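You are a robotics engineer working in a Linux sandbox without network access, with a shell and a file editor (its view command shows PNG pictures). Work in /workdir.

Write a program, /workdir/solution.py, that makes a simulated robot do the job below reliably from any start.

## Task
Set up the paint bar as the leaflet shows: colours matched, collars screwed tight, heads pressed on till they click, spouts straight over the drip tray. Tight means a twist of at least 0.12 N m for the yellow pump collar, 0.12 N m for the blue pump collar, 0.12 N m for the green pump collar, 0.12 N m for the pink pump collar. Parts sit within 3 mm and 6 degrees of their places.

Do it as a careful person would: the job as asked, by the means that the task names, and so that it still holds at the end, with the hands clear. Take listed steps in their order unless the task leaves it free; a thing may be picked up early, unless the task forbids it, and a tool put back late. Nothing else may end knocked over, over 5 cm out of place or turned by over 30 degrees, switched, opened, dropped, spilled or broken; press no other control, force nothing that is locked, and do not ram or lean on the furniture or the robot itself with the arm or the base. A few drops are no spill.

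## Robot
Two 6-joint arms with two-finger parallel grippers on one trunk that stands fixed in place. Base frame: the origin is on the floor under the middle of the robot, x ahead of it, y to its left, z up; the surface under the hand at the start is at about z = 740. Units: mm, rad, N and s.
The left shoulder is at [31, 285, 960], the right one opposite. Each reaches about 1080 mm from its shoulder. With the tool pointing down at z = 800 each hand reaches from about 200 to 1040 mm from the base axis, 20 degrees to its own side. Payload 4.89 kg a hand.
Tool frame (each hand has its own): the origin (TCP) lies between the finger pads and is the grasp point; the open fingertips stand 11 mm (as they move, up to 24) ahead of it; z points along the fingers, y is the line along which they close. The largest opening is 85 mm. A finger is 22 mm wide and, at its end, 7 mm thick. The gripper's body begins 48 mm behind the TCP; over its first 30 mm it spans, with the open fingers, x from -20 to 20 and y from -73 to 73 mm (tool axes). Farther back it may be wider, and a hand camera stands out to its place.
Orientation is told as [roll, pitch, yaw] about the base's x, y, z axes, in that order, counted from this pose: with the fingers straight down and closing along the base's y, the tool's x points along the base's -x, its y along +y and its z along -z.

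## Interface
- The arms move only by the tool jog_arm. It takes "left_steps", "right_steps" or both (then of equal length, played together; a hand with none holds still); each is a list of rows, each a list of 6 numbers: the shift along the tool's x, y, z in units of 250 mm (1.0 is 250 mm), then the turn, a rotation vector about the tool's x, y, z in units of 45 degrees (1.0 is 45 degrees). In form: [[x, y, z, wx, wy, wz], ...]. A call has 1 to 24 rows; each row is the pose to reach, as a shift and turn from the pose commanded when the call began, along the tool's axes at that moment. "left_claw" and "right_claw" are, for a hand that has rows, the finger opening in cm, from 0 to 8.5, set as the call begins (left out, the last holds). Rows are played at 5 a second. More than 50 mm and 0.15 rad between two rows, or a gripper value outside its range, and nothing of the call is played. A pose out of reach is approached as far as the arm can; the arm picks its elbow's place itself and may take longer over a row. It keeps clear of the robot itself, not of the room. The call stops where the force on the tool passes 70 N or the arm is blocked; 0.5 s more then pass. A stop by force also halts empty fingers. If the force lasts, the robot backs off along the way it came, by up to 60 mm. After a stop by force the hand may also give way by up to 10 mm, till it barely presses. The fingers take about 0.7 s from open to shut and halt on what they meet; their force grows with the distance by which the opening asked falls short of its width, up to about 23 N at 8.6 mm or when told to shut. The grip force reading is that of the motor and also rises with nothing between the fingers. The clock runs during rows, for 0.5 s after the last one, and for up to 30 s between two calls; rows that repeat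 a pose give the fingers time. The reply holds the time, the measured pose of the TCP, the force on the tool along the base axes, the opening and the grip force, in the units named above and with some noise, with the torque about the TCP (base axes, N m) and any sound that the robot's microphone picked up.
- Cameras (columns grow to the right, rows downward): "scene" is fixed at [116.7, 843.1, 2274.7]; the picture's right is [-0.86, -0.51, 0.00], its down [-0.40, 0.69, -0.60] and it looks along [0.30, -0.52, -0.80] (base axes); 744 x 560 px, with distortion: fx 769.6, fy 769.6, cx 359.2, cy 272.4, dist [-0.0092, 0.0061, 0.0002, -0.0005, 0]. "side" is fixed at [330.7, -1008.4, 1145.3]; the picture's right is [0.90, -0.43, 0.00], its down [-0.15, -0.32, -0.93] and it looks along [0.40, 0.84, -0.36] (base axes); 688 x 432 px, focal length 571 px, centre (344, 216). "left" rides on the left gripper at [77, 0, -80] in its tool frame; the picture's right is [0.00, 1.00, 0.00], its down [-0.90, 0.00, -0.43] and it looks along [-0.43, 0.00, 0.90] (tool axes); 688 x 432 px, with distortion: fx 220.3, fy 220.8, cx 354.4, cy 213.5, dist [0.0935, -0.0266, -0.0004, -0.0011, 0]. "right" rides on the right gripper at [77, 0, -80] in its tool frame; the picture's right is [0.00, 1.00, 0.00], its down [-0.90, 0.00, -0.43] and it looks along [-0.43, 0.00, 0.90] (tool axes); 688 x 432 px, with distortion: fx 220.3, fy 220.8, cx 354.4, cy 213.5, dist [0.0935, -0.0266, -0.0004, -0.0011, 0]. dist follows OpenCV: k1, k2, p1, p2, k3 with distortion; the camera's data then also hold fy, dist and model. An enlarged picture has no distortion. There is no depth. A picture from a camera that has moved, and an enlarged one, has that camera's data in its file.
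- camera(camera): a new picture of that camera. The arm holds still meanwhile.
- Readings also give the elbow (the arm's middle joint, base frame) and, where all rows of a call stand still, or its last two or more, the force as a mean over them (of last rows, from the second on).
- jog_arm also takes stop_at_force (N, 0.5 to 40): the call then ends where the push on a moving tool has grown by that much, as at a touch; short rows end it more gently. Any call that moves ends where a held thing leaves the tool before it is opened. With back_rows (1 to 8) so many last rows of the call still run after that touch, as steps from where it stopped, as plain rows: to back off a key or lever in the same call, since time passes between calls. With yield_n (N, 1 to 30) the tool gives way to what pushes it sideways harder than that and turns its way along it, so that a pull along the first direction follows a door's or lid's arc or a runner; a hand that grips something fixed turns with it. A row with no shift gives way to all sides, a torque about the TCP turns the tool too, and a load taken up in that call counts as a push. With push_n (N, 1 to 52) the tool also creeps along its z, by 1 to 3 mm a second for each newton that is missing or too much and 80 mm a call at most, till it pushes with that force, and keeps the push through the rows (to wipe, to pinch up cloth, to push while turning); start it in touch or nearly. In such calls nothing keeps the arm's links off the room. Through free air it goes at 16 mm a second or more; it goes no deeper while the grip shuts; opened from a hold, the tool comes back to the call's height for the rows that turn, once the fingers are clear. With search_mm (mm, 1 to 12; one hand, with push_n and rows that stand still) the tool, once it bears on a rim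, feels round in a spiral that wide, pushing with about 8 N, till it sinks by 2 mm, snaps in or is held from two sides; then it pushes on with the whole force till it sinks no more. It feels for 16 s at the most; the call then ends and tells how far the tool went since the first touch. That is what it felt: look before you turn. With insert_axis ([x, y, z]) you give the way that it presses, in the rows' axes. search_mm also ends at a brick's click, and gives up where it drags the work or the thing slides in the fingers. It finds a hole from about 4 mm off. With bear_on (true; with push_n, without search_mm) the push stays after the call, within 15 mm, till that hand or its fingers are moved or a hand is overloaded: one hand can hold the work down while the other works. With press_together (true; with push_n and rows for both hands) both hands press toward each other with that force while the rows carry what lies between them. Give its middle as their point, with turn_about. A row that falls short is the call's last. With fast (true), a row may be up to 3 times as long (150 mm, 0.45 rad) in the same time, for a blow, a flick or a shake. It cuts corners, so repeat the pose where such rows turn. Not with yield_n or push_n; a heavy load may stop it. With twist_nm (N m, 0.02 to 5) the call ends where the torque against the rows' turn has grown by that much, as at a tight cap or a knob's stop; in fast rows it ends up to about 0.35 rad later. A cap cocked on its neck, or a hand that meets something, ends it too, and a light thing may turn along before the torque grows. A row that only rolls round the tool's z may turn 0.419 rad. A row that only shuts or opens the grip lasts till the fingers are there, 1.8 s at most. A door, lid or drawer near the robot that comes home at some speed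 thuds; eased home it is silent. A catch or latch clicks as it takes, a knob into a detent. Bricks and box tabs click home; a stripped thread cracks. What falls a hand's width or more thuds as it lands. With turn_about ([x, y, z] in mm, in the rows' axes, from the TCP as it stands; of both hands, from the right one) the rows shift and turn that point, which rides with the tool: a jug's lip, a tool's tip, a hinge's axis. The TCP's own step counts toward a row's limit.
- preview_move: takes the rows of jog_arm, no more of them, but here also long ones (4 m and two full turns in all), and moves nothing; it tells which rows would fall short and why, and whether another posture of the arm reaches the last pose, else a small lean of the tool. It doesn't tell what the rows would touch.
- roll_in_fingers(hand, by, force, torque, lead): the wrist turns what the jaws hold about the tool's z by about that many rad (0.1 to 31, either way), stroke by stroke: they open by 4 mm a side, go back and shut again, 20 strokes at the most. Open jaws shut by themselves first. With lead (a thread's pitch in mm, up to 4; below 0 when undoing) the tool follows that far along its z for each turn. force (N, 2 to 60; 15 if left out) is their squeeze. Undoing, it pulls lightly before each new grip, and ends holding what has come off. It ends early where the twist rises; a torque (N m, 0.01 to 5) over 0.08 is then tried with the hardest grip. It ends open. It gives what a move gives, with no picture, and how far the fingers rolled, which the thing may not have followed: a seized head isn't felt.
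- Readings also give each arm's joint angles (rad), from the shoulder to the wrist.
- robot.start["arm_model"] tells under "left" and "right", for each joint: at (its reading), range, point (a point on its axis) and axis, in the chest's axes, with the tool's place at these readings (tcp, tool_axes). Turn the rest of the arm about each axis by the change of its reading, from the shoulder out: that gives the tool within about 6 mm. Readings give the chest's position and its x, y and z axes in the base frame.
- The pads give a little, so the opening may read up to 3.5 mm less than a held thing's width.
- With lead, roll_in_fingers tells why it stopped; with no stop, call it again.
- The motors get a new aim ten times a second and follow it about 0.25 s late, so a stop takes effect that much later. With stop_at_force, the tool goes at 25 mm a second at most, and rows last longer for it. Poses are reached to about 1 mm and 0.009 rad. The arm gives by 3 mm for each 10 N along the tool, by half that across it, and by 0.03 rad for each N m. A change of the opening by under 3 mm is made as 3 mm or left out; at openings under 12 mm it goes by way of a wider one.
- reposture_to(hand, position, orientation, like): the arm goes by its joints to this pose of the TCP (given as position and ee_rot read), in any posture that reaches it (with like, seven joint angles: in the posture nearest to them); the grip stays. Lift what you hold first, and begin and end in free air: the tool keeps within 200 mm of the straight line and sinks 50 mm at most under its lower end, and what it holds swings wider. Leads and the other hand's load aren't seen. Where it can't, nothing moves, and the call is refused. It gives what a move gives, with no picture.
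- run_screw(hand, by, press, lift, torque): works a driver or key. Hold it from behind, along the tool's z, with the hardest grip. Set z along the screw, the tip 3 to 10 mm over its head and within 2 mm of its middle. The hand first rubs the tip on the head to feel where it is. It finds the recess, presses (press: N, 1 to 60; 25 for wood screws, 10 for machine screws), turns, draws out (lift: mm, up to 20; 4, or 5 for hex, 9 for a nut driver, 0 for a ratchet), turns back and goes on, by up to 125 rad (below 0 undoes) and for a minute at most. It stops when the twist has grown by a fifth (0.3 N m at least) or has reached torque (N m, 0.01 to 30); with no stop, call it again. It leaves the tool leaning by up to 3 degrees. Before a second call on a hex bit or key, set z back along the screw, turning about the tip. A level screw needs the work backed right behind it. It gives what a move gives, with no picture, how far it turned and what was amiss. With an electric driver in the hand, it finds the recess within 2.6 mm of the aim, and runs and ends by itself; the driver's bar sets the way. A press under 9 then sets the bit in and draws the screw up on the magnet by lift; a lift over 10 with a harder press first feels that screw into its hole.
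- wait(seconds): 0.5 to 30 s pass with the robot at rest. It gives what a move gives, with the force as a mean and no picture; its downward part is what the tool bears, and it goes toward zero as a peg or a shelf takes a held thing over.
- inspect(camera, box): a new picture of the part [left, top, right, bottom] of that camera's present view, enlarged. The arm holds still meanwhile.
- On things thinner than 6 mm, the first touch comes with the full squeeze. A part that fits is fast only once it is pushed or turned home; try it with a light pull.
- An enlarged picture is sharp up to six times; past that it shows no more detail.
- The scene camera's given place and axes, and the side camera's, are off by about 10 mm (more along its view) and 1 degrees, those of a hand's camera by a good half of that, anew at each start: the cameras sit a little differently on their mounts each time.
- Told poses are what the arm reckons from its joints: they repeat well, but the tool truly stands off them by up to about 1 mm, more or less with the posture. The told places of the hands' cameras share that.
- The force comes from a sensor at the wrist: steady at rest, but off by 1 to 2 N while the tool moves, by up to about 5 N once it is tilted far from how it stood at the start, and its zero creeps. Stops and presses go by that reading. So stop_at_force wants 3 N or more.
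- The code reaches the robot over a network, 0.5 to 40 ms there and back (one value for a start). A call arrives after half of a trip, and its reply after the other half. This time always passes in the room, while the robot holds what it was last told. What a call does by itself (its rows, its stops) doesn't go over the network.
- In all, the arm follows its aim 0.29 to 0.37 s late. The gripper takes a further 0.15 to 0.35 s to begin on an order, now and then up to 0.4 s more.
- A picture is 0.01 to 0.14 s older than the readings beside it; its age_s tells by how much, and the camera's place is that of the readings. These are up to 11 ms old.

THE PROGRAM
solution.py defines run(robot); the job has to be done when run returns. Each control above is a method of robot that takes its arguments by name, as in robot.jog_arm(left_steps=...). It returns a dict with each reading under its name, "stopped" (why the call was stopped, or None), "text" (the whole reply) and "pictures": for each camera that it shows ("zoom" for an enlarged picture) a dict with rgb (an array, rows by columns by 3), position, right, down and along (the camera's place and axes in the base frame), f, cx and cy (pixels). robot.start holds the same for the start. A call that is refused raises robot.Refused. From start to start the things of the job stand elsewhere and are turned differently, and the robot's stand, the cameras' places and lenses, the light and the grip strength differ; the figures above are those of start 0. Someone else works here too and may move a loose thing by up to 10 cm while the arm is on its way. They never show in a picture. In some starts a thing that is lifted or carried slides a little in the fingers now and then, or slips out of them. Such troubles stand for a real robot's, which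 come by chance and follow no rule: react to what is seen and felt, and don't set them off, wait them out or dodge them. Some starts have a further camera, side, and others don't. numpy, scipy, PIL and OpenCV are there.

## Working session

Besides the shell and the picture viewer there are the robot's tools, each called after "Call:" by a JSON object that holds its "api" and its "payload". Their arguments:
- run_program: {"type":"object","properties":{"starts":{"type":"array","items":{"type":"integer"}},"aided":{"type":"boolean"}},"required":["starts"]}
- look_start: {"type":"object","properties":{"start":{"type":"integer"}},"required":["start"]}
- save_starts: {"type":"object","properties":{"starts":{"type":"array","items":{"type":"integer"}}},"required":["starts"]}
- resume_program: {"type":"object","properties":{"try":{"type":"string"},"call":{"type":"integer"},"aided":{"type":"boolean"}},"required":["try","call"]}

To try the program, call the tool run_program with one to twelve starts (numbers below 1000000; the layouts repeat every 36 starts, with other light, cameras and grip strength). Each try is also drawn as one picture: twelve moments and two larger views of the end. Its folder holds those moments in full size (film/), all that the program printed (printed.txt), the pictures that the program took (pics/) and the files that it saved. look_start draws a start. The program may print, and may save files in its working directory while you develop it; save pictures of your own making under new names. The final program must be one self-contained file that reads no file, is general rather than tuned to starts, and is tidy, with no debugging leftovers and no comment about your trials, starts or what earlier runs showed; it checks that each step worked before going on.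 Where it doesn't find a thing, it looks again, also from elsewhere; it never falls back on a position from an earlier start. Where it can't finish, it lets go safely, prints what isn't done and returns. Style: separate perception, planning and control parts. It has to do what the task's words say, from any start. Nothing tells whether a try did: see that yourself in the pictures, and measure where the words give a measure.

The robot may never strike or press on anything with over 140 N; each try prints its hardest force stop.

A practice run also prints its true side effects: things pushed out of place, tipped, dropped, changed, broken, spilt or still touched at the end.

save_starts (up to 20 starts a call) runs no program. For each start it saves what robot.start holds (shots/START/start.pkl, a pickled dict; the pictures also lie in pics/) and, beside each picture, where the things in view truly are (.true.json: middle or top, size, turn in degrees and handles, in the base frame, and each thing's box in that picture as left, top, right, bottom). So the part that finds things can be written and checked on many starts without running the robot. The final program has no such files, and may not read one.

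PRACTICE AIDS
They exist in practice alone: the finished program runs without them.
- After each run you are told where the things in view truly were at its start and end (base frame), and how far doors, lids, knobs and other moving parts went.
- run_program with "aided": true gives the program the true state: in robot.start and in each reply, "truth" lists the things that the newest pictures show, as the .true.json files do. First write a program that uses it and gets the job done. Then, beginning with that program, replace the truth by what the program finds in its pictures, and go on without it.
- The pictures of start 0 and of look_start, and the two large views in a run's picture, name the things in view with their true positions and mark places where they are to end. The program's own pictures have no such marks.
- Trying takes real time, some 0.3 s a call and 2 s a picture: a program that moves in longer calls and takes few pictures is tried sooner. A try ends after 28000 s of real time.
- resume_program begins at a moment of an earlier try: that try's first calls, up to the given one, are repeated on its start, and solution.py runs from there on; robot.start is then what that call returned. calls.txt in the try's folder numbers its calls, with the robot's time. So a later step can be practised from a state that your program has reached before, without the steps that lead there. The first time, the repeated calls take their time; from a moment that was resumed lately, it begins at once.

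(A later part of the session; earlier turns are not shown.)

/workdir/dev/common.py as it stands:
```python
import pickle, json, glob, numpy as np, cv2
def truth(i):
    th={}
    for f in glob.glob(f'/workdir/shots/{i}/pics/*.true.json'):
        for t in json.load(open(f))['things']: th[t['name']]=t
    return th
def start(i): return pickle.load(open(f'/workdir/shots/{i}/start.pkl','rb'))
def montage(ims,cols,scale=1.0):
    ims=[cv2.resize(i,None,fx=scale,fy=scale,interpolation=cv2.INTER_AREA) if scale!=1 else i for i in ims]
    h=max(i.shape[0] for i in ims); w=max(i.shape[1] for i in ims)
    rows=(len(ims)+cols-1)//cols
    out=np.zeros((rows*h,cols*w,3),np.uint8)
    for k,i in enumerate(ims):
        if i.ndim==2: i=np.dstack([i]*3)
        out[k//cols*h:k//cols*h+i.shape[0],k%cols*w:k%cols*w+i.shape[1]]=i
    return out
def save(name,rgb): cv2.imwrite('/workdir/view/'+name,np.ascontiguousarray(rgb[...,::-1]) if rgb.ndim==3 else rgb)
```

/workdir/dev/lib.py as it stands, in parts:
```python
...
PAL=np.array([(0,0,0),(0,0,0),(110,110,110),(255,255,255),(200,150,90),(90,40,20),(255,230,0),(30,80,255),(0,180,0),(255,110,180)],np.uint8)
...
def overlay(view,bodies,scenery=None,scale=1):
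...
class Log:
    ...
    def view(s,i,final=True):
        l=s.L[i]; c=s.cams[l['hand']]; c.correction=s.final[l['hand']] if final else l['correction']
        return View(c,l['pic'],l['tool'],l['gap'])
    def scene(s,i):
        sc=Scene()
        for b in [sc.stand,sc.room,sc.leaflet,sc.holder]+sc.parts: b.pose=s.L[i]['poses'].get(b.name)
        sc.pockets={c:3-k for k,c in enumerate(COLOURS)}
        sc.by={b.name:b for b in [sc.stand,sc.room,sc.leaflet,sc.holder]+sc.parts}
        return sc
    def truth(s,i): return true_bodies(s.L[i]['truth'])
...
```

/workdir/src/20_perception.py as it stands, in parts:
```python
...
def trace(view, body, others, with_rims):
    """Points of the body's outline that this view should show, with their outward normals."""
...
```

```bash
cd /workdir; sed -n '/seat blue pump/,/look_for/p' runs/011_start3/trace.txt | cut -c1-190 | sed 's/stopped in row/STOP/; s/(.* hand): the//' | head -90
```

```text
 147.1 # 83 seat blue pump <right w33/50 c7.6 place-lean 35 exit [ 0.  0. 49.] goal [741.2  -1.1 849. ]>
 147.1 # 83  pick blue pump <right w33/50 c7.6 place-lean 35 exit [ 0.  0. 49.] goal [741.2  -1.1 849. ]>
 147.1 # 83   park
 151.7 # 84     > l 18 {'left_claw': 8.5} [470.1, 490.7, 1088.0] [ -0.2 -10.3  -0.1] F [0.2, -0.4, -0.4] Tz 0.02 gap 85.1 
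 155.6 # 85    > r 16 {'right_claw': 5.0} [608.0, -422.9, 800.2] [ 0.2 54.  90.6] F [-0.1, -1.3, -2.8] Tz 0.01 gap 50.5 
 155.6 # 86   view 26 zoom 1.0
 155.6 # 86   confirm blue pump True q=0.88 [ 608.5 -481.5  756.5]/[-68.   67.5  70.6] est-true [-0.4  1.5 -0.4] true [609.0, -508.0, 756.0] yaw -179.0 tilt 88
 156.6 # 87    > r 1  [608.1, -438.7, 789.2] [-0.2 53.2 90.3] F [-0.3, -1.0, -2.4] Tz 0.02 gap 50.5 
 158.8 # 88    > r 8 {'stop_at_force': 6} [608.1, -470.5, 765.3] [ 0.2 52.7 90.5] F [0.0, -0.8, -2.9] Tz 0.0 gap 50.5 
 160.9 # 89    > r 1 {'right_claw': 0.0} [608.0, -470.6, 765.3] [ 0.2 52.8 90.5] F [0.2, -1.0, -2.8] Tz -0.02 gap 32.3 
 162.6 # 90    > r 5  [608.3, -470.8, 813.9] [ 0.2 52.7 90.6] F [0.2, -1.3, -3.1] Tz -0.04 gap 32.3 
 167.2 # 91   > r 20  [704.8, -105.9, 981.6] [-22.7 -23.4  25.2] F [-0.2, 0.4, -2.3] Tz 0.0 gap 32.3 
 169.3 # 92   > r 7  [733.0, -1.1, 955.5] [  0.  -35.7  -0.2] F [-0.6, 1.3, -2.8] Tz -0.07 gap 32.3 
 169.3 # 92  insert blue pump
 169.3 # 92   line_up blue pump 26.00
 169.3 # 93    view 27 zoom 1.7
 169.3 # 93    in_hand blue pump q=0.76 [-0.3  0.9  2.5]/[ 0.3  1.3 -0.2] d [-0.   0.8  2.5] est-true [ 0.4  0.5 -0.9] true [742.0, -1.0, 918.0] yaw 105.0 tilt 0
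 169.3 # 93    confirm blue bottle True q=0.94 [739.5  -0.2 748.1]/[0.1 0.6 0.2] est-true [-1.   0.7  0.6] true [741.0, -1.0, 797.0] yaw -90.0 tilt 0
 170.3 # 94     > r 1  [730.7, -1.5, 955.8] [  0.5 -36.6   0. ] F [-0.7, 1.4, -2.6] Tz -0.09 gap 32.3 
 173.9 # 95     > r 15 {'stop_at_force': 6} [731.0, -1.4, 882.2] [  0.5 -36.6  -0.5] F [-1.6, 1.6, -2.5] Tz -0.11 gap 32.3 
 173.9 # 95   line_up blue pump 23.00
 173.9 # 96    view 28 zoom 2.2
 173.9 # 96    in_hand blue pump q=0.77 [-5.9  0.1  8.3]/[ 0.6  5.1 -0.6] d [-4.4 -0.1  8.2] est-true [ 7.2 -0.  -4.9] true [740.0, -1.0, 845.0] yaw 105.0 tilt 1
 173.9 # 96    confirm blue bottle True q=0.85 [739.6  -0.2 748.2]/[0.2 0.6 0.9] est-true [-0.9  0.6  0.7] true [741.0, -1.0, 797.0] yaw -90.0 tilt 0
 174.9 # 97     > r 1  [721.5, -1.4, 881.8] [  1.7 -42.   -1.3] F [-0.4, 1.4, -3.0] Tz -0.14 gap 32.3 
 176.4 # 98    > r 10 {'stop_at_force': 4.5} [721.1, -1.6, 877.1] [  1.7 -41.9  -1.2] F [-0.6, 1.7, -1.8] Tz -0.12 gap 32.3 STOP 5  force on the tool changed by as
 177.2 # 99    > r 1  [721.1, -1.6, 882.1] [  1.7 -41.9  -1.2] F [-0.8, 1.6, -3.2] Tz -0.16 gap 32.3 
 177.2 # 99   line_up blue pump 23.00
 177.2 #100    view 29 zoom 2.3
 177.2 #100    in_hand blue pump q=0.81 [ 0.2 -0.2  0.5]/[-0.1 -1.4  0. ] d [-0.4 -0.2  0.4] est-true [ 8.3  0.3 -3.3] true [734.0, -1.0, 845.0] yaw 105.0 tilt 6
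 177.2 #100    confirm blue bottle True q=0.74 [739.5  -0.2 747.9]/[0.1 0.2 0.1] est-true [-0.4  0.7 -0.6] true [740.0, -1.0, 798.0] yaw -90.0 tilt 1
 178.2 #101     > r 1  [719.7, -1.5, 882.3] [  1.6 -40.4  -1.3] F [1.1, 0.7, -2.9] Tz -0.18 gap 32.3 
 179.7 #102    > r 10 {'stop_at_force': 4.5} [720.2, -1.5, 877.5] [  1.7 -40.3  -1.3] F [-0.5, 0.3, -1.4] Tz -0.04 gap 32.3 STOP 5  force on the tool changed by as
 196.9 #103    > r 3 {'push_n': 9, 'search_mm': 3} [722.3, -2.7, 877.1] [  1.4 -40.6  -0.8] F [0.0, -0.1, 7.2] Tz -0.11 gap 32.3 the right tool went since the first touch: [2.3, -1.3, -0.3]
 197.8 #104    > r 1  [722.3, -2.5, 877.6] [  1.7 -39.9  -1.9] F [-0.8, 1.1, -2.6] Tz -0.06 gap 32.3 
 197.8 #104   line_up blue pump 23.00
 197.8 #105    view 30 zoom 2.3
 197.8 #105    in_hand blue pump q=0.75 [ 3.5  0.3 -7.6]/[-0.6  5.3  0.5] d [ 5.8  0.5 -7.3] est-true [-3.4  1.1 -2.6] true [734.0, -2.0, 841.0] yaw 104.0 tilt 4
 197.8 #105    confirm blue bottle True q=0.80 [739.3  -0.6 747.8]/[0.2 0.  0.6] est-true [-0.7  0.2 -0.7] true [740.0, -1.0, 798.0] yaw -90.0 tilt 1
 199.0 #106     > r 2  [726.1, -1.6, 879.8] [  0.4 -45.5  -0.5] F [-4.1, 1.0, -4.0] Tz -0.12 gap 32.3 
 200.5 #107    > r 9 {'stop_at_force': 4.5} [727.2, -1.2, 873.8] [  0.5 -45.9  -0.6] F [-0.9, 2.1, -3.3] Tz -0.18 gap 32.3 STOP 5  force on the tool changed by as 
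 202.2 #108    > r 8 {'stop_at_force': 9} [727.6, -1.8, 866.9] [  0.5 -46.   -0.6] F [-0.8, 1.4, -1.0] Tz -0.07 gap 32.3 STOP 6  force on the tool changed by as mu
 202.2 #108  let_go
 203.7 #109    > r 1 {'right_claw': 4.5} [727.5, -1.8, 866.9] [  0.5 -46.   -0.6] F [-1.6, 1.1, -2.3] Tz -0.07 gap 45.2 
 204.9 #110    > r 3  [683.9, -2.1, 907.7] [  0.6 -46.   -0.6] F [-0.9, 1.7, -3.5] Tz -0.15 gap 45.2 
 204.9 #111  view 31 zoom 1.0
 204.9 #111  confirm stand True q=0.92 [708.2 -40.  739.6]/[ 0.1 -0.1  0. ] est-true [-0.8  0.  -0.4] true [709.0, -40.0, 758.0] yaw -90.0 tilt 0
 204.9 #111  confirm blue pump True q=0.84 [739.3  -1.3 855.9]/[-0.2 -4.  -0.4] est-true [ 0.  -0.5 -0. ] true [741.0, -1.0, 831.0] yaw 105.0 tilt 6
 204.9 #111  misplacement blue pump [ 0.8 13.2  4.   0. ]
 204.9 #111 screw blue pump
 209.9 #112   > r 20 {'right_claw': 4.8} [723.5, -1.4, 921.0] [ -8.8   8.5 134.4] F [-0.3, 0.9, -0.7] Tz -0.02 gap 48.3 
 212.6 #113   > r 10 {'right_claw': 4.8} [739.6, -1.2, 917.6] [   0.     0.1 -175.2] F [-0.7, -0.2, 0.1] Tz 0.03 gap 48.3 
 212.6 #114  view 32 zoom 2.7
 212.6 #114  confirm blue bottle True q=0.58 [738.4  -1.7 747.7]/[0.3 0.3 0.3] est-true [-2.4 -1.   0.2] true [741.0, -1.0, 797.0] yaw -90.0 tilt 0
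 212.6 #114  confirm blue pump True q=0.67 [739.   -2.  856.1]/[-0.1 -5.4 -0.1] est-true [ 0.3 -1.1  0.2] true [741.0, -1.0, 831.0] yaw 105.0 tilt 6
 213.5 #115   > r 1  [739.0, -1.9, 894.3] [   0.     0.1 -175.2] F [-0.6, -0.1, -0.2] Tz 0.03 gap 48.3 
 215.2 #116   > r 5 {'stop_at_force': 8} [739.2, -2.1, 872.2] [   0.     0.1 -175.2] F [-0.7, 0.2, 0.2] Tz 0.02 gap 48.3 
 216.8 #117   > r 1 {'right_claw': 0.0} [739.2, -2.1, 872.3] [   0.     0.1 -175.1] F [-0.9, 0.1, 0.6] Tz 0.04 gap 32.3 
 218.1 #118   > r 3 {'push_n': 4} [739.1, -2.0, 872.1] [  -0.1    0.1 -175.1] F [-1.5, -0.1, 4.4] Tz 0.04 gap 32.3 
 223.1 #119   > r 21 {'twist_nm': 0.09, 'push_n': 4} [740.3, -2.1, 864.8] [  -0.2    0.3 -115.3] F [2.0, 1.3, 3.8] Tz 0.04 gap 31.9 
 224.7 #120   > r 1 {'right_claw': 4.3} [740.4, -2.2, 864.8] [  -0.2    0.3 -115.5] F [-0.4, 0.4, 0.0] Tz 0.04 gap 43.3 
 228.2 #121   > r 14  [737.7, -4.0, 863.4] [   0.     0.1 -174.6] F [-0.3, -0.5, 0.3] Tz 0.02 gap 43.3 
 229.0 #122   > r 1 {'stop_at_force': 8} [738.1, -2.6, 863.3] [   0.     0.1 -174.7] F [0.3, 0.3, 0.0] Tz 0.02 gap 43.3 
 230.5 #123   > r 1 {'right_claw': 0.0} [738.0, -2.4, 863.4] [   0.1    0.  -174.7] F [-0.4, 0.7, 0.6] Tz 0.02 gap 32.3 
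 231.8 #124   > r 3 {'push_n': 4} [738.0, -2.1, 863.3] [   0.2    0.  -174.7] F [-0.9, 1.0, 4.5] Tz 0.0 gap 32.3 
 237.4 #125   > r 21 {'twist_nm': 0.09, 'push_n': 4} [739.7, -3.3, 861.0] [   0.2    0.2 -114.7] F [0.9, 0.9, 3.6] Tz 0.05 gap 32.3 
 238.7 #126   > r 1 {'right_claw': 4.3} [739.0, -3.1, 859.2] [  -0.1   -0.1 -114.7] F [0.1, 0.4, 0.4] Tz 0.01 gap 43.3 
 242.1 #127   > r 14  [737.4, -2.7, 858.9] [   0.2    0.2 -174.8] F [0.0, 0.3, 0.2] Tz 0.02 gap 43.3 
 243.0 #128   > r 1 {'stop_at_force': 8} [738.3, -2.2, 859.9] [   0.2    0.2 -175. ] F [0.1, -0.5, -0.4] Tz 0.01 gap 43.3 
 244.2 #129   > r 1 {'right_claw': 0.0} [738.6, -1.9, 860.9] [   0.4   -0.1 -175. ] F [-0.5, 0.7, 2.6] Tz 0.02 gap 32.7 
 245.5 #130   > r 3 {'push_n': 4} [738.6, -1.8, 860.8] [   0.4   -0.1 -175. ] F [-0.4, 0.6, 4.5] Tz 0.01 gap 32.7 
 250.8 #131   > r 21 {'twist_nm': 0.09, 'push_n': 4} [739.7, -2.8, 858.6] [   0.6    0.1 -114.9] F [2.7, -0.1, 3.9] Tz 0.02 gap 32.7 
 252.4 #132   > r 1 {'right_claw': 4.3} [739.6, -2.8, 858.5] [   0.6    0.2 -114.9] F [-0.4, 0.2, 0.0] Tz 0.02 gap 43.3 
 255.9 #133   > r 14  [737.0, -2.6, 856.4] [   0.4   -0.3 -175.2] F [-1.1, 0.3, 0.2] Tz 0.01 gap 43.3 
 256.7 #134   > r 1 {'stop_at_force': 8} [737.9, -2.3, 857.5] [  -0.3    0.  -175.3] F [-0.6, 0.1, 0.3] Tz 0.0 gap 43.3 
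 258.0 #135   > r 1 {'right_claw': 0.0} [738.6, -2.0, 857.4] [  -0.2   -0.1 -175.3] F [-0.4, -0.2, -0.1] Tz 0.03 gap 32.3 
 259.3 #136   > r 3 {'push_n': 4} [738.7, -1.9, 857.4] [  -0.2    0.  -175.3] F [-1.7, -1.0, 5.7] Tz 0.01 gap 32.3 
 262.1 #137   > r 21 {'twist_nm': 0.09, 'push_n': 4} [740.2, -0.9, 857.1] [-0.6 -0.3 70.5] F [0.3, 1.7, 1.4] Tz -0.09 gap 32.3 STOP 10  torque grew by the amount a
 264.1 #138   > r 11 {'twist_nm': 0.2} [740.5, -0.7, 856.9] [-0.4 -0.2 61.8] F [-1.1, 0.2, -0.7] Tz 0.01 gap 32.3 STOP 6  torque grew by the amount asked; the comm
 265.4 #139   > r 1 {'right_claw': 4.3} [740.5, -0.7, 856.9] [-0.4 -0.1 61.9] F [-0.9, -0.5, -0.6] Tz 0.03 gap 43.3 
 267.3 #140   > r 6  [736.9, -2.1, 856.5] [  -0.3   -0.2 -174.8] F [0.0, 0.4, 0.6] Tz 0.02 gap 43.3 
 268.1 #141   > r 1 {'stop_at_force': 8} [739.0, -2.0, 857.7] [   0.1    0.  -174.9] F [-0.5, 0.3, 0.0] Tz 0.01 gap 43.3 
 270.0 #142   > r 1 {'right_claw': 0.0} [738.9, -1.8, 857.4] [   0.1    0.  -174.9] F [-0.6, 1.1, 0.7] Tz 0.01 gap 32.3 
 271.3 #143   > r 3 {'push_n': 4} [739.0, -1.7, 857.3] [   0.2    0.  -174.9] F [-1.2, 0.6, 4.3] Tz 0.02 gap 32.3 
 272.2 #144   > r 21 {'twist_nm': 0.09, 'push_n': 4} [739.2, -1.2, 856.8] [  0.1   0.1 178.8] F [0.1, 1.1, -0.7] Tz -0.18 gap 32.3 STOP 3  torque grew by the amoun
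 273.6 #145   > r 11 {'twist_nm': 0.2} [739.2, -1.1, 856.8] [  0.1   0.1 174.5] F [-0.5, 0.0, -0.1] Tz -0.01 gap 32.3 STOP 5  torque grew by the amount asked; the 
 274.6 #146   > r 1 {'right_claw': 4.3} [739.2, -1.0, 856.8] [  0.1   0.1 174.6] F [-0.3, 0.1, -0.1] Tz 0.01 gap 43.3 
 275.5 #147   > r 1  [739.2, -1.0, 856.8] [   0.1    0.1 -174.9] F [-0.6, 0.7, 0.1] Tz 0.0 gap 43.3 
 276.4 #148   > r 1 {'stop_at_force': 8} [738.7, -2.5, 856.6] [   0.1    0.  -175. ] F [-0.4, 0.5, 0.3] Tz 0.01 gap 43.3 
 278.2 #149   > r 1 {'right_claw': 0.0} [738.6, -2.2, 856.8] [   0.     0.1 -175. ] F [-0.8, 1.0, 0.7] Tz 0.01 gap 32.7 
```

```bash
cd /workdir && cat > dev/tr.sh <<'EOF'
#!/bin/bash
# tr.sh run from-call to-call [grep -v pattern]
awk -v a=$2 -v b=$3 '{s=substr($0,9,4)+0; if(s>=a&&s<=b)print}' /workdir/runs/$1/trace.txt | sed -E 's/stopped in row/STOP/; s/\((left|right) hand\): the//; s/; the comm.*//; s/  +/ /g; s/\[ /[/g; s/(left|right)_claw/claw/; s/stop_at_force/saf/; s/force on the tool changed by as much as was asked/force/' | tr -d "'" | grep -v -E "${4:-^$}" | cut -c1-${W:-185}
EOF
chmod +x dev/tr.sh; dev/tr.sh 011_start25 26 42 ' view '; echo; dev/tr.sh 011_start25 848 872 ' view '; echo;  dev/tr.sh 011_start25 1004 1053 ' view | > '; grep -h in_hand runs/011_start25/trace.txt | sed -E 's/  +/ /g' | cut -c1-170
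```

```text
 54.3 # 26 > l 9 {claw: 6.6} [779.3, 599.3, 873.5] [-0.2 0.1 34.7] F [0.7, -0.4, -0.8] Tz 0.02 gap 66.3 
 54.3 # 27 confirm green bottle True q=0.89 [780.1 599.4 740.1]/[-0.1 0.2 33. ] est-true [1.3 0.5 0.6] true [779.0, 599.0, 789.0] yaw 124.0 tilt 0
 55.3 # 28 > l 1 [780.4, 599.4, 853.9] [-0.1 0.1 33.2] F [0.0, 0.1, -1.2] Tz 0.01 gap 66.3 
 57.7 # 29 > l 8 {saf: 6} [780.4, 599.4, 814.4] [-0.1 0.1 33.2] F [0.6, 0.1, -0.1] Tz 0.03 gap 66.3 
 59.9 # 30 > l 1 {claw: 0.0} [780.4, 599.4, 814.4] [-0.1 0. 33.2] F [0.1, 0.2, 0.2] Tz 0.02 gap 45.9 
 61.6 # 31 > l 5 [780.1, 599.1, 862.9] [-0.1 0.1 33.2] F [0.0, 0.5, -3.7] Tz 0.0 gap 45.9 
 63.0 # 32 > l 20 [780.3, 599.1, 959.9] [-0.1 0.2 33.2] F [-0.4, 0.5, -1.2] Tz 0.0 gap 29.2 STOP 4 held thing left the tool
 63.0 # 32 PRINT the left hand was stopped on its way: STOP 4 held thing left the tool
 63.0 # 32 recover green bottle
 64.5 # 33 > l 1 {claw: 4.12} [780.3, 599.1, 960.2] [-0.1 0.3 33.2] F [-0.3, 0.4, -1.1] Tz 0.0 gap 41.1 
 65.8 # 34 > l 3 [780.2, 599.2, 1019.4] [-0.1 0.2 33.2] F [-0.2, 0.1, -0.8] Tz -0.01 gap 41.1 
 65.8 # 34 look_for green bottle
 68.8 # 35 > l 11 {claw: 8.5} [774.8, 566.1, 979.8] [-0.1 -15. 80.1] F [0.3, 0.5, -0.2] Tz 0.03 gap 85.3 
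 73.1 # 37 > l 17 {claw: 8.5} [648.8, 598.5, 943.7] [0.1 -39.8 0. ] F [0.3, 0.3, 0.3] Tz -0.05 gap 85.3 
 73.1 # 38 locate green bottle True q=0.78 [787.6 595.9 740. ]/[-0. -0. 30.7] est-true [0.6 -0.1 0.5] true [787.0, 596.0, 789.0] yaw 121.0 tilt 0
 73.1 # 38 misplacement green bottle [528. -8.2 0. 30.8]
 73.1 # 38 seat green bottle <left w46/66 c0.0 place-lean 0 exit [0. 0. 49.] goal [841.2 70.6 748.2]>
 73.1 # 38 pick green bottle <left w46/66 c0.0 place-lean 0 exit [0. 0. 49.] goal [841.2 70.6 748.2]>
 75.6 # 39 > l 8 {claw: 6.6} [787.1, 596.4, 873.9] [0.1 0. 30.6] F [-0.6, 0.9, 0.1] Tz 0.01 gap 66.3 
 75.6 # 40 confirm green bottle True q=0.86 [787.4 596.6 740.2]/[-0.1 0.2 30.8] est-true [0.6 0.7 0.7] true [787.0, 596.0, 789.0] yaw 121.0 tilt 0
 76.7 # 41 > l 1 [788.3, 596.8, 854.4] [0.1 0. 30.6] F [0.4, 0.4, 0.2] Tz 0.04 gap 66.3 
 79.2 # 42 > l 9 {saf: 6} [787.5, 596.9, 814.1] [0.1 0. 30.6] F [-0.5, 0.3, -0.5] Tz 0.02 gap 66.3 

1944.3 #848 confirm blue pump False q=0.24 [525.3 119.2 778.2]/[127.2 0.1 -127.3] est-true [10.3 0.2 21.2] true [540.0, 119.0, 757.0] yaw -89.0 tilt 90
1944.3 #848 locate blue pump True q=0.92 [514.9 119.4 756.4]/[126.6 0.9 -127.2] est-true [-0.1 0.8 -0.8] true [540.0, 119.0, 757.0] yaw -89.0 tilt 90
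1944.3 #848 PRINT something has moved at the blue pump
1944.3 #848 seat blue pump <right w33/50 c6.5 place-lean 35 exit [0. 0. 49.] goal [832.2 148.6 850. ]>
1944.3 #848 pick blue pump <right w33/50 c6.5 place-lean 35 exit [0. 0. 49.] goal [832.2 148.6 850. ]>
1945.7 #849 > r 2 {claw: 5.0} [454.3, 118.0, 799.0] [0. 54.6 -179.3] F [0.2, 0.4, -0.7] Tz -0.04 gap 50.0 
1945.7 #850 confirm blue pump True q=0.92 [514.6 119.3 756.4]/[126.5 0.9 -127.3] est-true [-0.4 0.7 -0.7] true [540.0, 119.0, 757.0] yaw -89.0 tilt 90
1946.7 #851 > r 1 [470.4, 118.9, 787.4] [0. 54.6 -179.3] F [-0.3, 0.5, -0.3] Tz -0.04 gap 50.0 
1949.0 #852 > r 8 {saf: 6} [503.0, 119.8, 764.4] [0. 54.6 -179.3] F [-0.3, 0.9, -0.8] Tz -0.07 gap 50.0 
1951.2 #853 > r 1 {claw: 0.0} [503.0, 119.8, 764.3] [0. 54.6 -179.3] F [-0.4, 0.8, -0.7] Tz -0.07 gap 32.3 
1953.0 #854 > r 5 [503.2, 119.7, 813.5] [0. 54.6 -179.3] F [-0.1, 0.7, -1.5] Tz -0.09 gap 32.3 
1957.7 #855 > r 20 [710.8, 137.5, 947.2] [-39.2 -16.8 78.9] F [-0.4, 1.1, -0.5] Tz -0.11 gap 32.3 
1960.3 #856 > r 9 [824.2, 147.3, 956.6] [-0.1 -35.1 15.1] F [-0.4, 0.9, -0.9] Tz -0.09 gap 32.3 
1960.3 #856 insert blue pump
1960.3 #856 line_up blue pump 26.00
1960.3 #857 in_hand blue pump q=0.77 [2.1 -0.3 1.1]/[0.5 0.3 -0.4] d [2.2 -0.5 1.1] est-true [0. -0.7 -0. ] true [831.0, 149.0, 918.0] yaw 116.0 tilt 1
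1960.3 #857 confirm blue bottle True q=0.84 [839.7 148.6 748.1]/[0.2 0.7 1.5] est-true [-0.7 -0.5 0.6] true [841.0, 149.0, 797.0] yaw 90.0 tilt 0
1961.3 #858 > r 1 [834.2, 146.8, 957.1] [0.6 -35.6 14.7] F [-0.3, 1.1, -0.5] Tz -0.11 gap 32.3 
1965.1 #859 > r 15 {saf: 6} [833.9, 147.2, 882.7] [0.6 -35.5 14.2] F [-0.5, 0.7, -0.4] Tz -0.07 gap 32.3 
1965.1 #859 line_up blue pump 23.00
1965.1 #860 in_hand blue pump q=0.65 [-0.5 0.1 0.7]/[0.1 0.4 -0.1] d [-0.4 0.1 0.7] est-true [0.4 -0.2 -0.2] true [841.0, 149.0, 844.0] yaw 115.0 tilt 0
1965.1 #860 confirm blue bottle True q=0.78 [840.3 149. 747.7]/[0.1 0.7 1.4] est-true [-0.1 -0.1 0.2] true [841.0, 149.0, 797.0] yaw 90.0 tilt 0
1966.1 #861 > r 1 [833.9, 147.2, 882.6] [0.6 -36. 14.2] F [-0.1, 0.8, -0.1] Tz -0.06 gap 32.3 
1967.0 #862 > r 1 {saf: 6} [833.4, 146.5, 879.5] [1.1 -36. 14.3] F [-0.1, 0.7, -0.1] Tz -0.07 gap 32.3 
1969.4 #863 > r 10 {saf: 4.5} [833.7, 147.0, 863.0] [0.9 -36. 14.3] F [0.8, 1.4, 0.3] Tz -0.06 gap 32.3 STOP 9 force
1969.4 #863 let_go
1970.7 #864 > r 1 {claw: 4.5} [833.7, 147.0, 863.0] [0.9 -36. 14.3] F [-0.2, 1.0, -0.3] Tz -0.08 gap 45.6 
1972.1 #865 > r 3 [799.7, 137.2, 911.2] [0.9 -36. 14.3] F [0.0, 1.1, -0.4] Tz -0.09 gap 45.6 
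1972.1 #866 confirm stand True q=0.49 [797.4 109.5 740.2]/[0.1 -0.1 0.1] est-true [-11.7 -0.6 0.2] true [809.0, 110.0, 758.0] yaw -90.0 tilt 0
1972.1 #866 confirm blue pump True q=0.74 [841.8 148.8 850.4]/[-0.1 -0.1 15.3] est-true [0.8 -0.2 0.4] true [841.0, 149.0, 825.0] yaw 116.0 tilt 0
1972.1 #866 misplacement blue pump [2.6 7. 0.1 0. ]
1972.1 #866 screw blue pump
1972.1 #866 park
1976.7 #867 > r 18 {claw: 8.5} [469.9, -490.0, 1090.2] [0.2 -10. 0.1] F [0.4, 1.6, -0.3] Tz -0.05 gap 85.3 
1981.4 #868 > l 20 {claw: 4.8} [748.0, 234.3, 954.8] [-2. 0.9 111.4] F [0.0, 0.8, -1.2] Tz -0.02 gap 48.3 
1983.5 #869 > l 7 {claw: 4.8} [841.1, 149.2, 910.4] [-0.1 -0.2 154.9] F [0.2, 0.5, -2.1] Tz -0.01 gap 48.3 
1983.5 #870 confirm blue bottle False q=0.32 [837.9 149. 748.4]/[0.2 0.8 1.6] est-true [-2.4 -0.2 0.9] true [841.0, 149.0, 797.0] yaw 90.0 tilt 0
1983.5 #871 confirm stand False q=0.30 [797.4 109.5 740.2]/[0.1 -0.1 0.1] est-true [-11.7 -0.6 0.2] true [809.0, 110.0, 758.0] yaw -90.0 tilt 0
1983.5 #871 locate stand False q=0.38 [797.4 109.5 740.2]/[0.1 -0.1 0.1] est-true [-11.7 -0.6 0.2] true [809.0, 110.0, 758.0] yaw -90.0 tilt 0
1983.5 #871 PRINT the stand is not where it was
1983.5 #871 recover blue pump
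1985.2 #872 > l 1 {claw: 6.029999999999999} [841.0, 149.4, 910.5] [0. -0.1 154.9] F [-0.1, 0.5, -2.0] Tz -0.02 gap 60.5 

2308.5 #1005 confirm tray True q=0.94 [790.6 327. 740.3]/[0.2 -0.1 91.1] est-true [0.6 -0.1 0.3] true [790.0, 327.0, 750.0] yaw 1.0 tilt 0
2311.9 #1007 confirm tray True q=0.86 [789.7 327.3 740.5]/[0.1 -0.2 91.4] est-true [-0.3 0.3 0.5] true [790.0, 327.0, 750.0] yaw 1.0 tilt 0
2320.2 #1012 PRINT the left hand was stopped on its way: STOP 4 held thing left the tool
2320.2 #1012 recover tray
2323.1 #1014 look_for tray
2328.3 #1018 locate tray True q=0.91 [790.3 329.6 739.8]/[-0. 0. -88.8] est-true [0.3 0.6 -0.2] true [790.0, 329.0, 750.0] yaw 1.0 tilt 0
2328.3 #1018 misplacement tray [221.8 -8.9 0. 88.6]
2328.3 #1018 seat tray <left w2/24 c4.0 place-lean 0 exit [0. 0. 49.] goal [763.4 109.4 748.6]>
2328.3 #1018 pick tray <left w2/24 c4.0 place-lean 0 exit [0. 0. 49.] goal [763.4 109.4 748.6]>
2335.1 #1021 confirm tray True q=0.94 [790.7 329.4 740.4]/[0.1 0.2 -88.6] est-true [0.7 0.4 0.4] true [790.0, 329.0, 750.0] yaw 1.0 tilt 0
2338.6 #1023 confirm tray True q=0.69 [793.7 328.8 741.1]/[-0.1 0.2 -88.6] est-true [-49.2 -0.2 1.1] true [843.0, 329.0, 750.0] yaw 1.0 tilt 0
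2347.3 #1028 PRINT the left hand was stopped on its way: STOP 8 held thing left the tool
2347.3 #1028 recover tray
2350.4 #1030 look_for tray
2355.5 #1034 locate tray True q=0.94 [851.8 327.6 740.2]/[-0. 0. 94.1] est-true [0.8 -0.4 0.2] true [851.0, 328.0, 750.0] yaw 4.0 tilt 0
2355.5 #1034 misplacement tray [235.4 -8.7 0. 85.7]
2355.5 #1034 seat tray <left w2/24 c4.0 place-lean 0 exit [0. 0. 49.] goal [763.4 109.4 748.6]>
2355.5 #1034 pick tray <left w2/24 c4.0 place-lean 0 exit [0. 0. 49.] goal [763.4 109.4 748.6]>
2357.6 #1036 confirm tray True q=0.94 [852.4 327.7 740.6]/[-0.2 0.1 94.3] est-true [1.4 -0.3 0.6] true [851.0, 328.0, 750.0] yaw 4.0 tilt 0
2361.0 #1038 confirm tray True q=0.90 [851. 328.2 741.1]/[-0.2 0.2 94.4] est-true [-0. 0.3 1.1] true [851.0, 328.0, 750.0] yaw 4.0 tilt 0
2373.7 #1044 insert tray
2373.7 #1044 line_up tray 10.30
2373.7 #1045 in_hand tray q=0.83 [-0.2 1.2 0.1]/[0.2 0.2 0.3] d [-0. 1. -0.] est-true [0.4 -0.6 1.1] true [762.0, 110.0, 795.0] yaw 90.0 tilt 0
2373.7 #1045 confirm stand True q=0.54 [799.1 110.1 740.1]/[0. -0.2 -0. ] est-true [-9.9 0.1 0.1] true [809.0, 110.0, 758.0] yaw -90.0 tilt 0
2377.9 #1048 let_go
2383.9 #1052 confirm stand False q=0.28 [799.1 110.1 740.1]/[0. -0.2 -0. ] est-true [-9.9 0.1 0.1] true [809.0, 110.0, 758.0] yaw -90.0 tilt 0
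2383.9 #1052 confirm tray True q=0.94 [763.3 110.6 753.8]/[12.7 -0. 179.5] est-true [0.7 0.6 0.7] true [764.0, 110.0, 763.0] yaw 90.0 tilt 11
2383.9 #1052 misplacement tray [0.7 5.1 8.1 0.1]
2383.9 #1052 PRINT the tray is not seen at its place
2383.9 #1052 look_for tray
 87.7 # 46 in_hand green bottle q=0.76 [-0.4 0.7 4.9]/[ 0.1 -0.9 0.3] d [-1.6 0.5 4.9] est-true [1.5 0.3 0.4] true [842.0, 71.0, 864.0] yaw 90.0 tilt 1
 111.0 # 60 in_hand blue bottle q=0.75 [-0.6 0.6 0.4]/[ 0.1 -0.1 0.2] d [-0.7 0.4 0.4] est-true [1.3 0.1 0.7] true [840.0, 149.0, 866.0] yaw 90.0 tilt 0
 134.2 # 74 in_hand yellow bottle q=0.84 [-0.4 0.7 -0. ]/[0. 0. 0.1] d [-0.3 0.7 -0. ] est-true [1.2 0.7 1.1] true [841.0, 227.0, 867.0] yaw -90.0 tilt 1
 157.7 # 88 in_hand pink bottle q=0.83 [-0.9 0.7 -0.5]/[0.1 0.2 0.1] d [-0.7 0.7 -0.5] est-true [0.7 0.4 1.5] true [842.0, -7.0, 868.0] yaw 0.0 tilt 0
 182.6 #102 in_hand pink pump q=0.75 [-1.7 0.1 2.4]/[-0.2 1. 0.3] d [-1.4 0.2 2.4] est-true [2.2 0.9 1.1] true [841.0, -6.0, 921.0] yaw 105.0 tilt 0
 187.6 #105 in_hand pink pump q=0.38 [0.2 0.3 0.3]/[-0. -0.2 0. ] d [0.1 0.3 0.3] est-true [1.6 0.5 0.4] true [840.0, -7.0, 845.0] yaw 105.0 tilt 1
 738.7 #343 in_hand green pump q=0.90 [-0.2 -0.8 5. ]/[ -0.3 -20.5 0.1] d [-5.1 -0.7 4.1] est-true [-0.9 -0.2 -0.1] true [856.0, 62.0, 921.0] yaw 74.0 tilt 20
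 740.3 #345 in_hand green pump q=0.93 [-0.2 0.1 0.6]/[ 0.1 -0.1 -0. ] d [-0.2 0.1 0.6] est-true [-0.3 0.1 0. ] true [841.0, 70.0, 925.0] yaw 74.0 tilt 0
 745.5 #348 in_hand green pump q=0.90 [ 0.2 0.1 -1.6]/[ 0.1 1.9 -0.1] d [ 0.9 0.1 -1.4] est-true [-2.3 0.2 1.6] true [841.0, 71.0, 843.0] yaw 74.0 tilt 0
 751.3 #354 in_hand green pump q=0.72 [ 1.4 -0.3 -5.9]/[ 0.4 8.3 -0.5] d [ 3.9 -0.4 -5.5] est-true [-9.2 4.7 5.3] true [842.0, 70.0, 840.0] yaw 74.0 tilt 1
 773.1 #360 in_hand green pump q=0.74 [-5.3 -0.1 6.3]/[-0.1 2.5 0.1] d [-4.8 -0.1 6.3] est-true [ 0.1 -0.6 0.3] true [848.0, 69.0, 840.0] yaw 76.0 tilt 2
1333.6 #597 in_hand yellow pump q=0.80 [-2.4 -0.8 -0.5]/[-0.6 -1.2 -0.6] d [-2.7 -0.7 -0.5] est-true [-1.2 -0.4 -0.6] true [840.0, 225.0, 919.0] yaw 152.0 tilt 1
1338.4 #600 in_hand yellow pump q=0.68 [-3. 0.3 7.7]/[-0.9 -3.5 -1.5] d [-3.8 0.6 7.6] est-true [ 1. 1.6 -8.2] true [842.0, 227.0, 846.0] yaw 153.0 tilt 1
1932.7 #842 in_hand blue pump q=0.22 [-18.9 3.7 -22.6]/[-0.3 35.2 -1.4] d [-6.7 5.3 14. ] est-true [-7.3 -4.9 0.1] true [549.0, 120.0, 805.0] yaw -89.0 tilt 89
1960.3 #857 in_hand blue pump q=0.77 [ 2.1 -0.3 1.1]/[ 0.5 0.3 -0.4] d [ 2.2 -0.5 1.1] est-true [ 0. -0.7 -0. ] true [831.0, 149.0, 918.0] yaw 116.0 tilt 1
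1965.1 #860 in_hand blue pump q=0.65 [-0.5 0.1 0.7]/[ 0.1 0.4 -0.1] d [-0.4 0.1 0.7] est-true [ 0.4 -0.2 -0.2] true [841.0, 149.0, 844.0] yaw 115.0 tilt 0
2373.7 #1045 in_hand tray q=0.83 [-0.2 1.2 0.1]/[0.2 0.2 0.3] d [-0. 1. -0.] est-true [ 0.4 -0.6 1.1] true [762.0, 110.0, 795.0] yaw 90.0 tilt 0
2404.7 #1066 in_hand tray q=0.83 [-0.2 0.9 -0.6]/[0.2 0.1 0.3] d [-0. 0.8 -0.7] est-true [0.4 2.3 0.8] true [762.0, 108.0, 796.0] yaw 90.0 tilt 1
2435.0 #1087 in_hand tray q=0.83 [-0.2 1.1 0.4]/[0.2 0.1 0.3] d [-0. 0.9 0.3] est-true [ 0. -1.5 1.1] true [763.0, 112.0, 795.0] yaw 90.0 tilt 1
2465.3 #1108 in_hand tray q=0.80 [-0.2 1.1 0. ]/[0.2 0.1 0.3] d [-0. 1. -0.1] est-true [-0.4 -0. 1.1] true [762.0, 111.0, 796.0] yaw 90.0 tilt 1
2495.8 #1129 in_hand tray q=0.83 [-0.1 1. 0.1]/[0.2 0. 0.3] d [-0. 1. -0.] est-true [-0.3 -0.2 1.2] true [762.0, 111.0, 795.0] yaw 90.0 tilt 1
2502.9 #1134 in_hand tray q=0.83 [-0.1 0.7 0.1]/[ 0.2 -0. 0.2] d [-0. 0.7 0. ] est-true [0.3 0.6 1.4] true [529.0, 340.0, 799.0] yaw 0.0 tilt 1
```

```bash
cd /workdir && grep -E "(confirm|locate) stand" runs/011_start25/trace.txt | awk '{print $1,$2,$3,$4,$5,$6,$7,$8,$9,$10}' | cut -c1-70 | uniq -f5 | sed -n 1,60p | awk 'NR>8' | head -24; grep -B1 -E "in_hand" runs/011_start25/trace.txt | grep view | awk '{print $2,$3,$4,$5}' | tr '\n' ';'
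```

```text
195.7 #111 confirm stand True q=0.84 [809.4 109.5 740.2]/[-0. -0.1
778.1 #365 confirm stand True q=0.77 [808.4 109.6 739.8]/[ 0.1
1344.0 #605 confirm stand True q=0.38 [804.1 110. 739.5]/[-0. -0.2
1519.8 #689 confirm stand False q=0.27 [804.1 110. 739.5]/[-0. -0.2
1519.8 #689 locate stand False q=0.00 [804.1 110. 739.5]/[-0. -0.2
1635.6 #732 confirm stand False q=0.32 [804.1 110. 739.5]/[-0. -0.2
1635.6 #732 locate stand False q=0.00 [804.1 110. 739.5]/[-0. -0.2
1748.7 #775 confirm stand False q=0.28 [804.1 110. 739.5]/[-0. -0.2
1748.7 #775 locate stand False q=0.00 [804.1 110. 739.5]/[-0. -0.2
1865.7 #818 confirm stand False q=0.26 [804.1 110. 739.5]/[-0. -0.2
1865.7 #818 locate stand False q=0.00 [804.1 110. 739.5]/[-0. -0.2
1895.1 #826 confirm stand True q=0.41 [799.6 109.6 739.6]/[-0. -0.2
1972.1 #866 confirm stand True q=0.49 [797.4 109.5 740.2]/[ 0.1
1983.5 #871 confirm stand False q=0.30 [797.4 109.5 740.2]/[ 0.1
1983.5 #871 locate stand False q=0.38 [797.4 109.5 740.2]/[ 0.1
1996.2 #878 confirm stand False q=0.31 [797.4 109.5 740.2]/[ 0.1
1996.2 #878 locate stand False q=0.28 [797.4 109.5 740.2]/[ 0.1
2003.5 #881 confirm stand True q=0.39 [799.5 109.3 740. ]/[
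2053.3 #902 confirm stand False q=0.28 [799.5 109.3 740. ]/[
2053.3 #902 locate stand False q=0.00 [799.5 109.3 740. ]/[
2157.6 #945 confirm stand False q=0.29 [799.5 109.3 740. ]/[
2157.6 #945 locate stand False q=0.00 [799.5 109.3 740. ]/[
2263.8 #988 confirm stand False q=0.29 [799.5 109.3 740. ]/[
2263.8 #988 locate stand False q=0.00 [799.5 109.3 740. ]/[
# 46 view 18;# 60 view 21;# 74 view 24;# 88 view 27;#102 view 30 zoom;#105 view 31 zoom;#343 view 104 zoom;#345 view 105 zoom;#348 view 106 zoom;#354 view 107 zoom;#360 view 108 zoom;#597 view 180 zoom;#600 view 181 zoom;#842 view 253 zoom;#857 view 256 zoom;#860 view 257 zoom;#1045 view 322 zoom;#1066 view 328 zoom;#1087 view 334 zoom;#1108 view 340 zoom;#1129 view 346 zoom;#1134 view 348 zoom;
```

```bash
cd /workdir && cat >> dev/lib.py <<'EOF'
def by_call(G,n): return [i for i,l in enumerate(G.L) if l['n']==n][0]
def show(G,n,names=None,est=False):
    i=by_call(G,n); v=G.view(i); T={b.name:b for b in G.scene(i).known} if est else G.truth(i)
    im=overlay(v,[b for k,b in T.items() if k!='room' and (names is None or k in names)],[b for k,b in T.items() if k!='room'])
    cv2.putText(im,str(n),(30,30),0,.7,(255,0,0),2); return im
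EOF
cat > dev/t1.py <<'EOF'
exec(open('/workdir/dev/lib.py').read())
G=Log('011_start25'); G3=Log('011_start3')
save('t1.png',montage([show(G,605,['stand']),PAL[G.view(by_call(G,605)).looks],show(G,842,['blue pump']),show(G,870,['blue bottle']),show(G3,93,['blue pump']),show(G3,96,['blue pump'])],2))
EOF
python dev/t1.py
```

```text
(no output)
```

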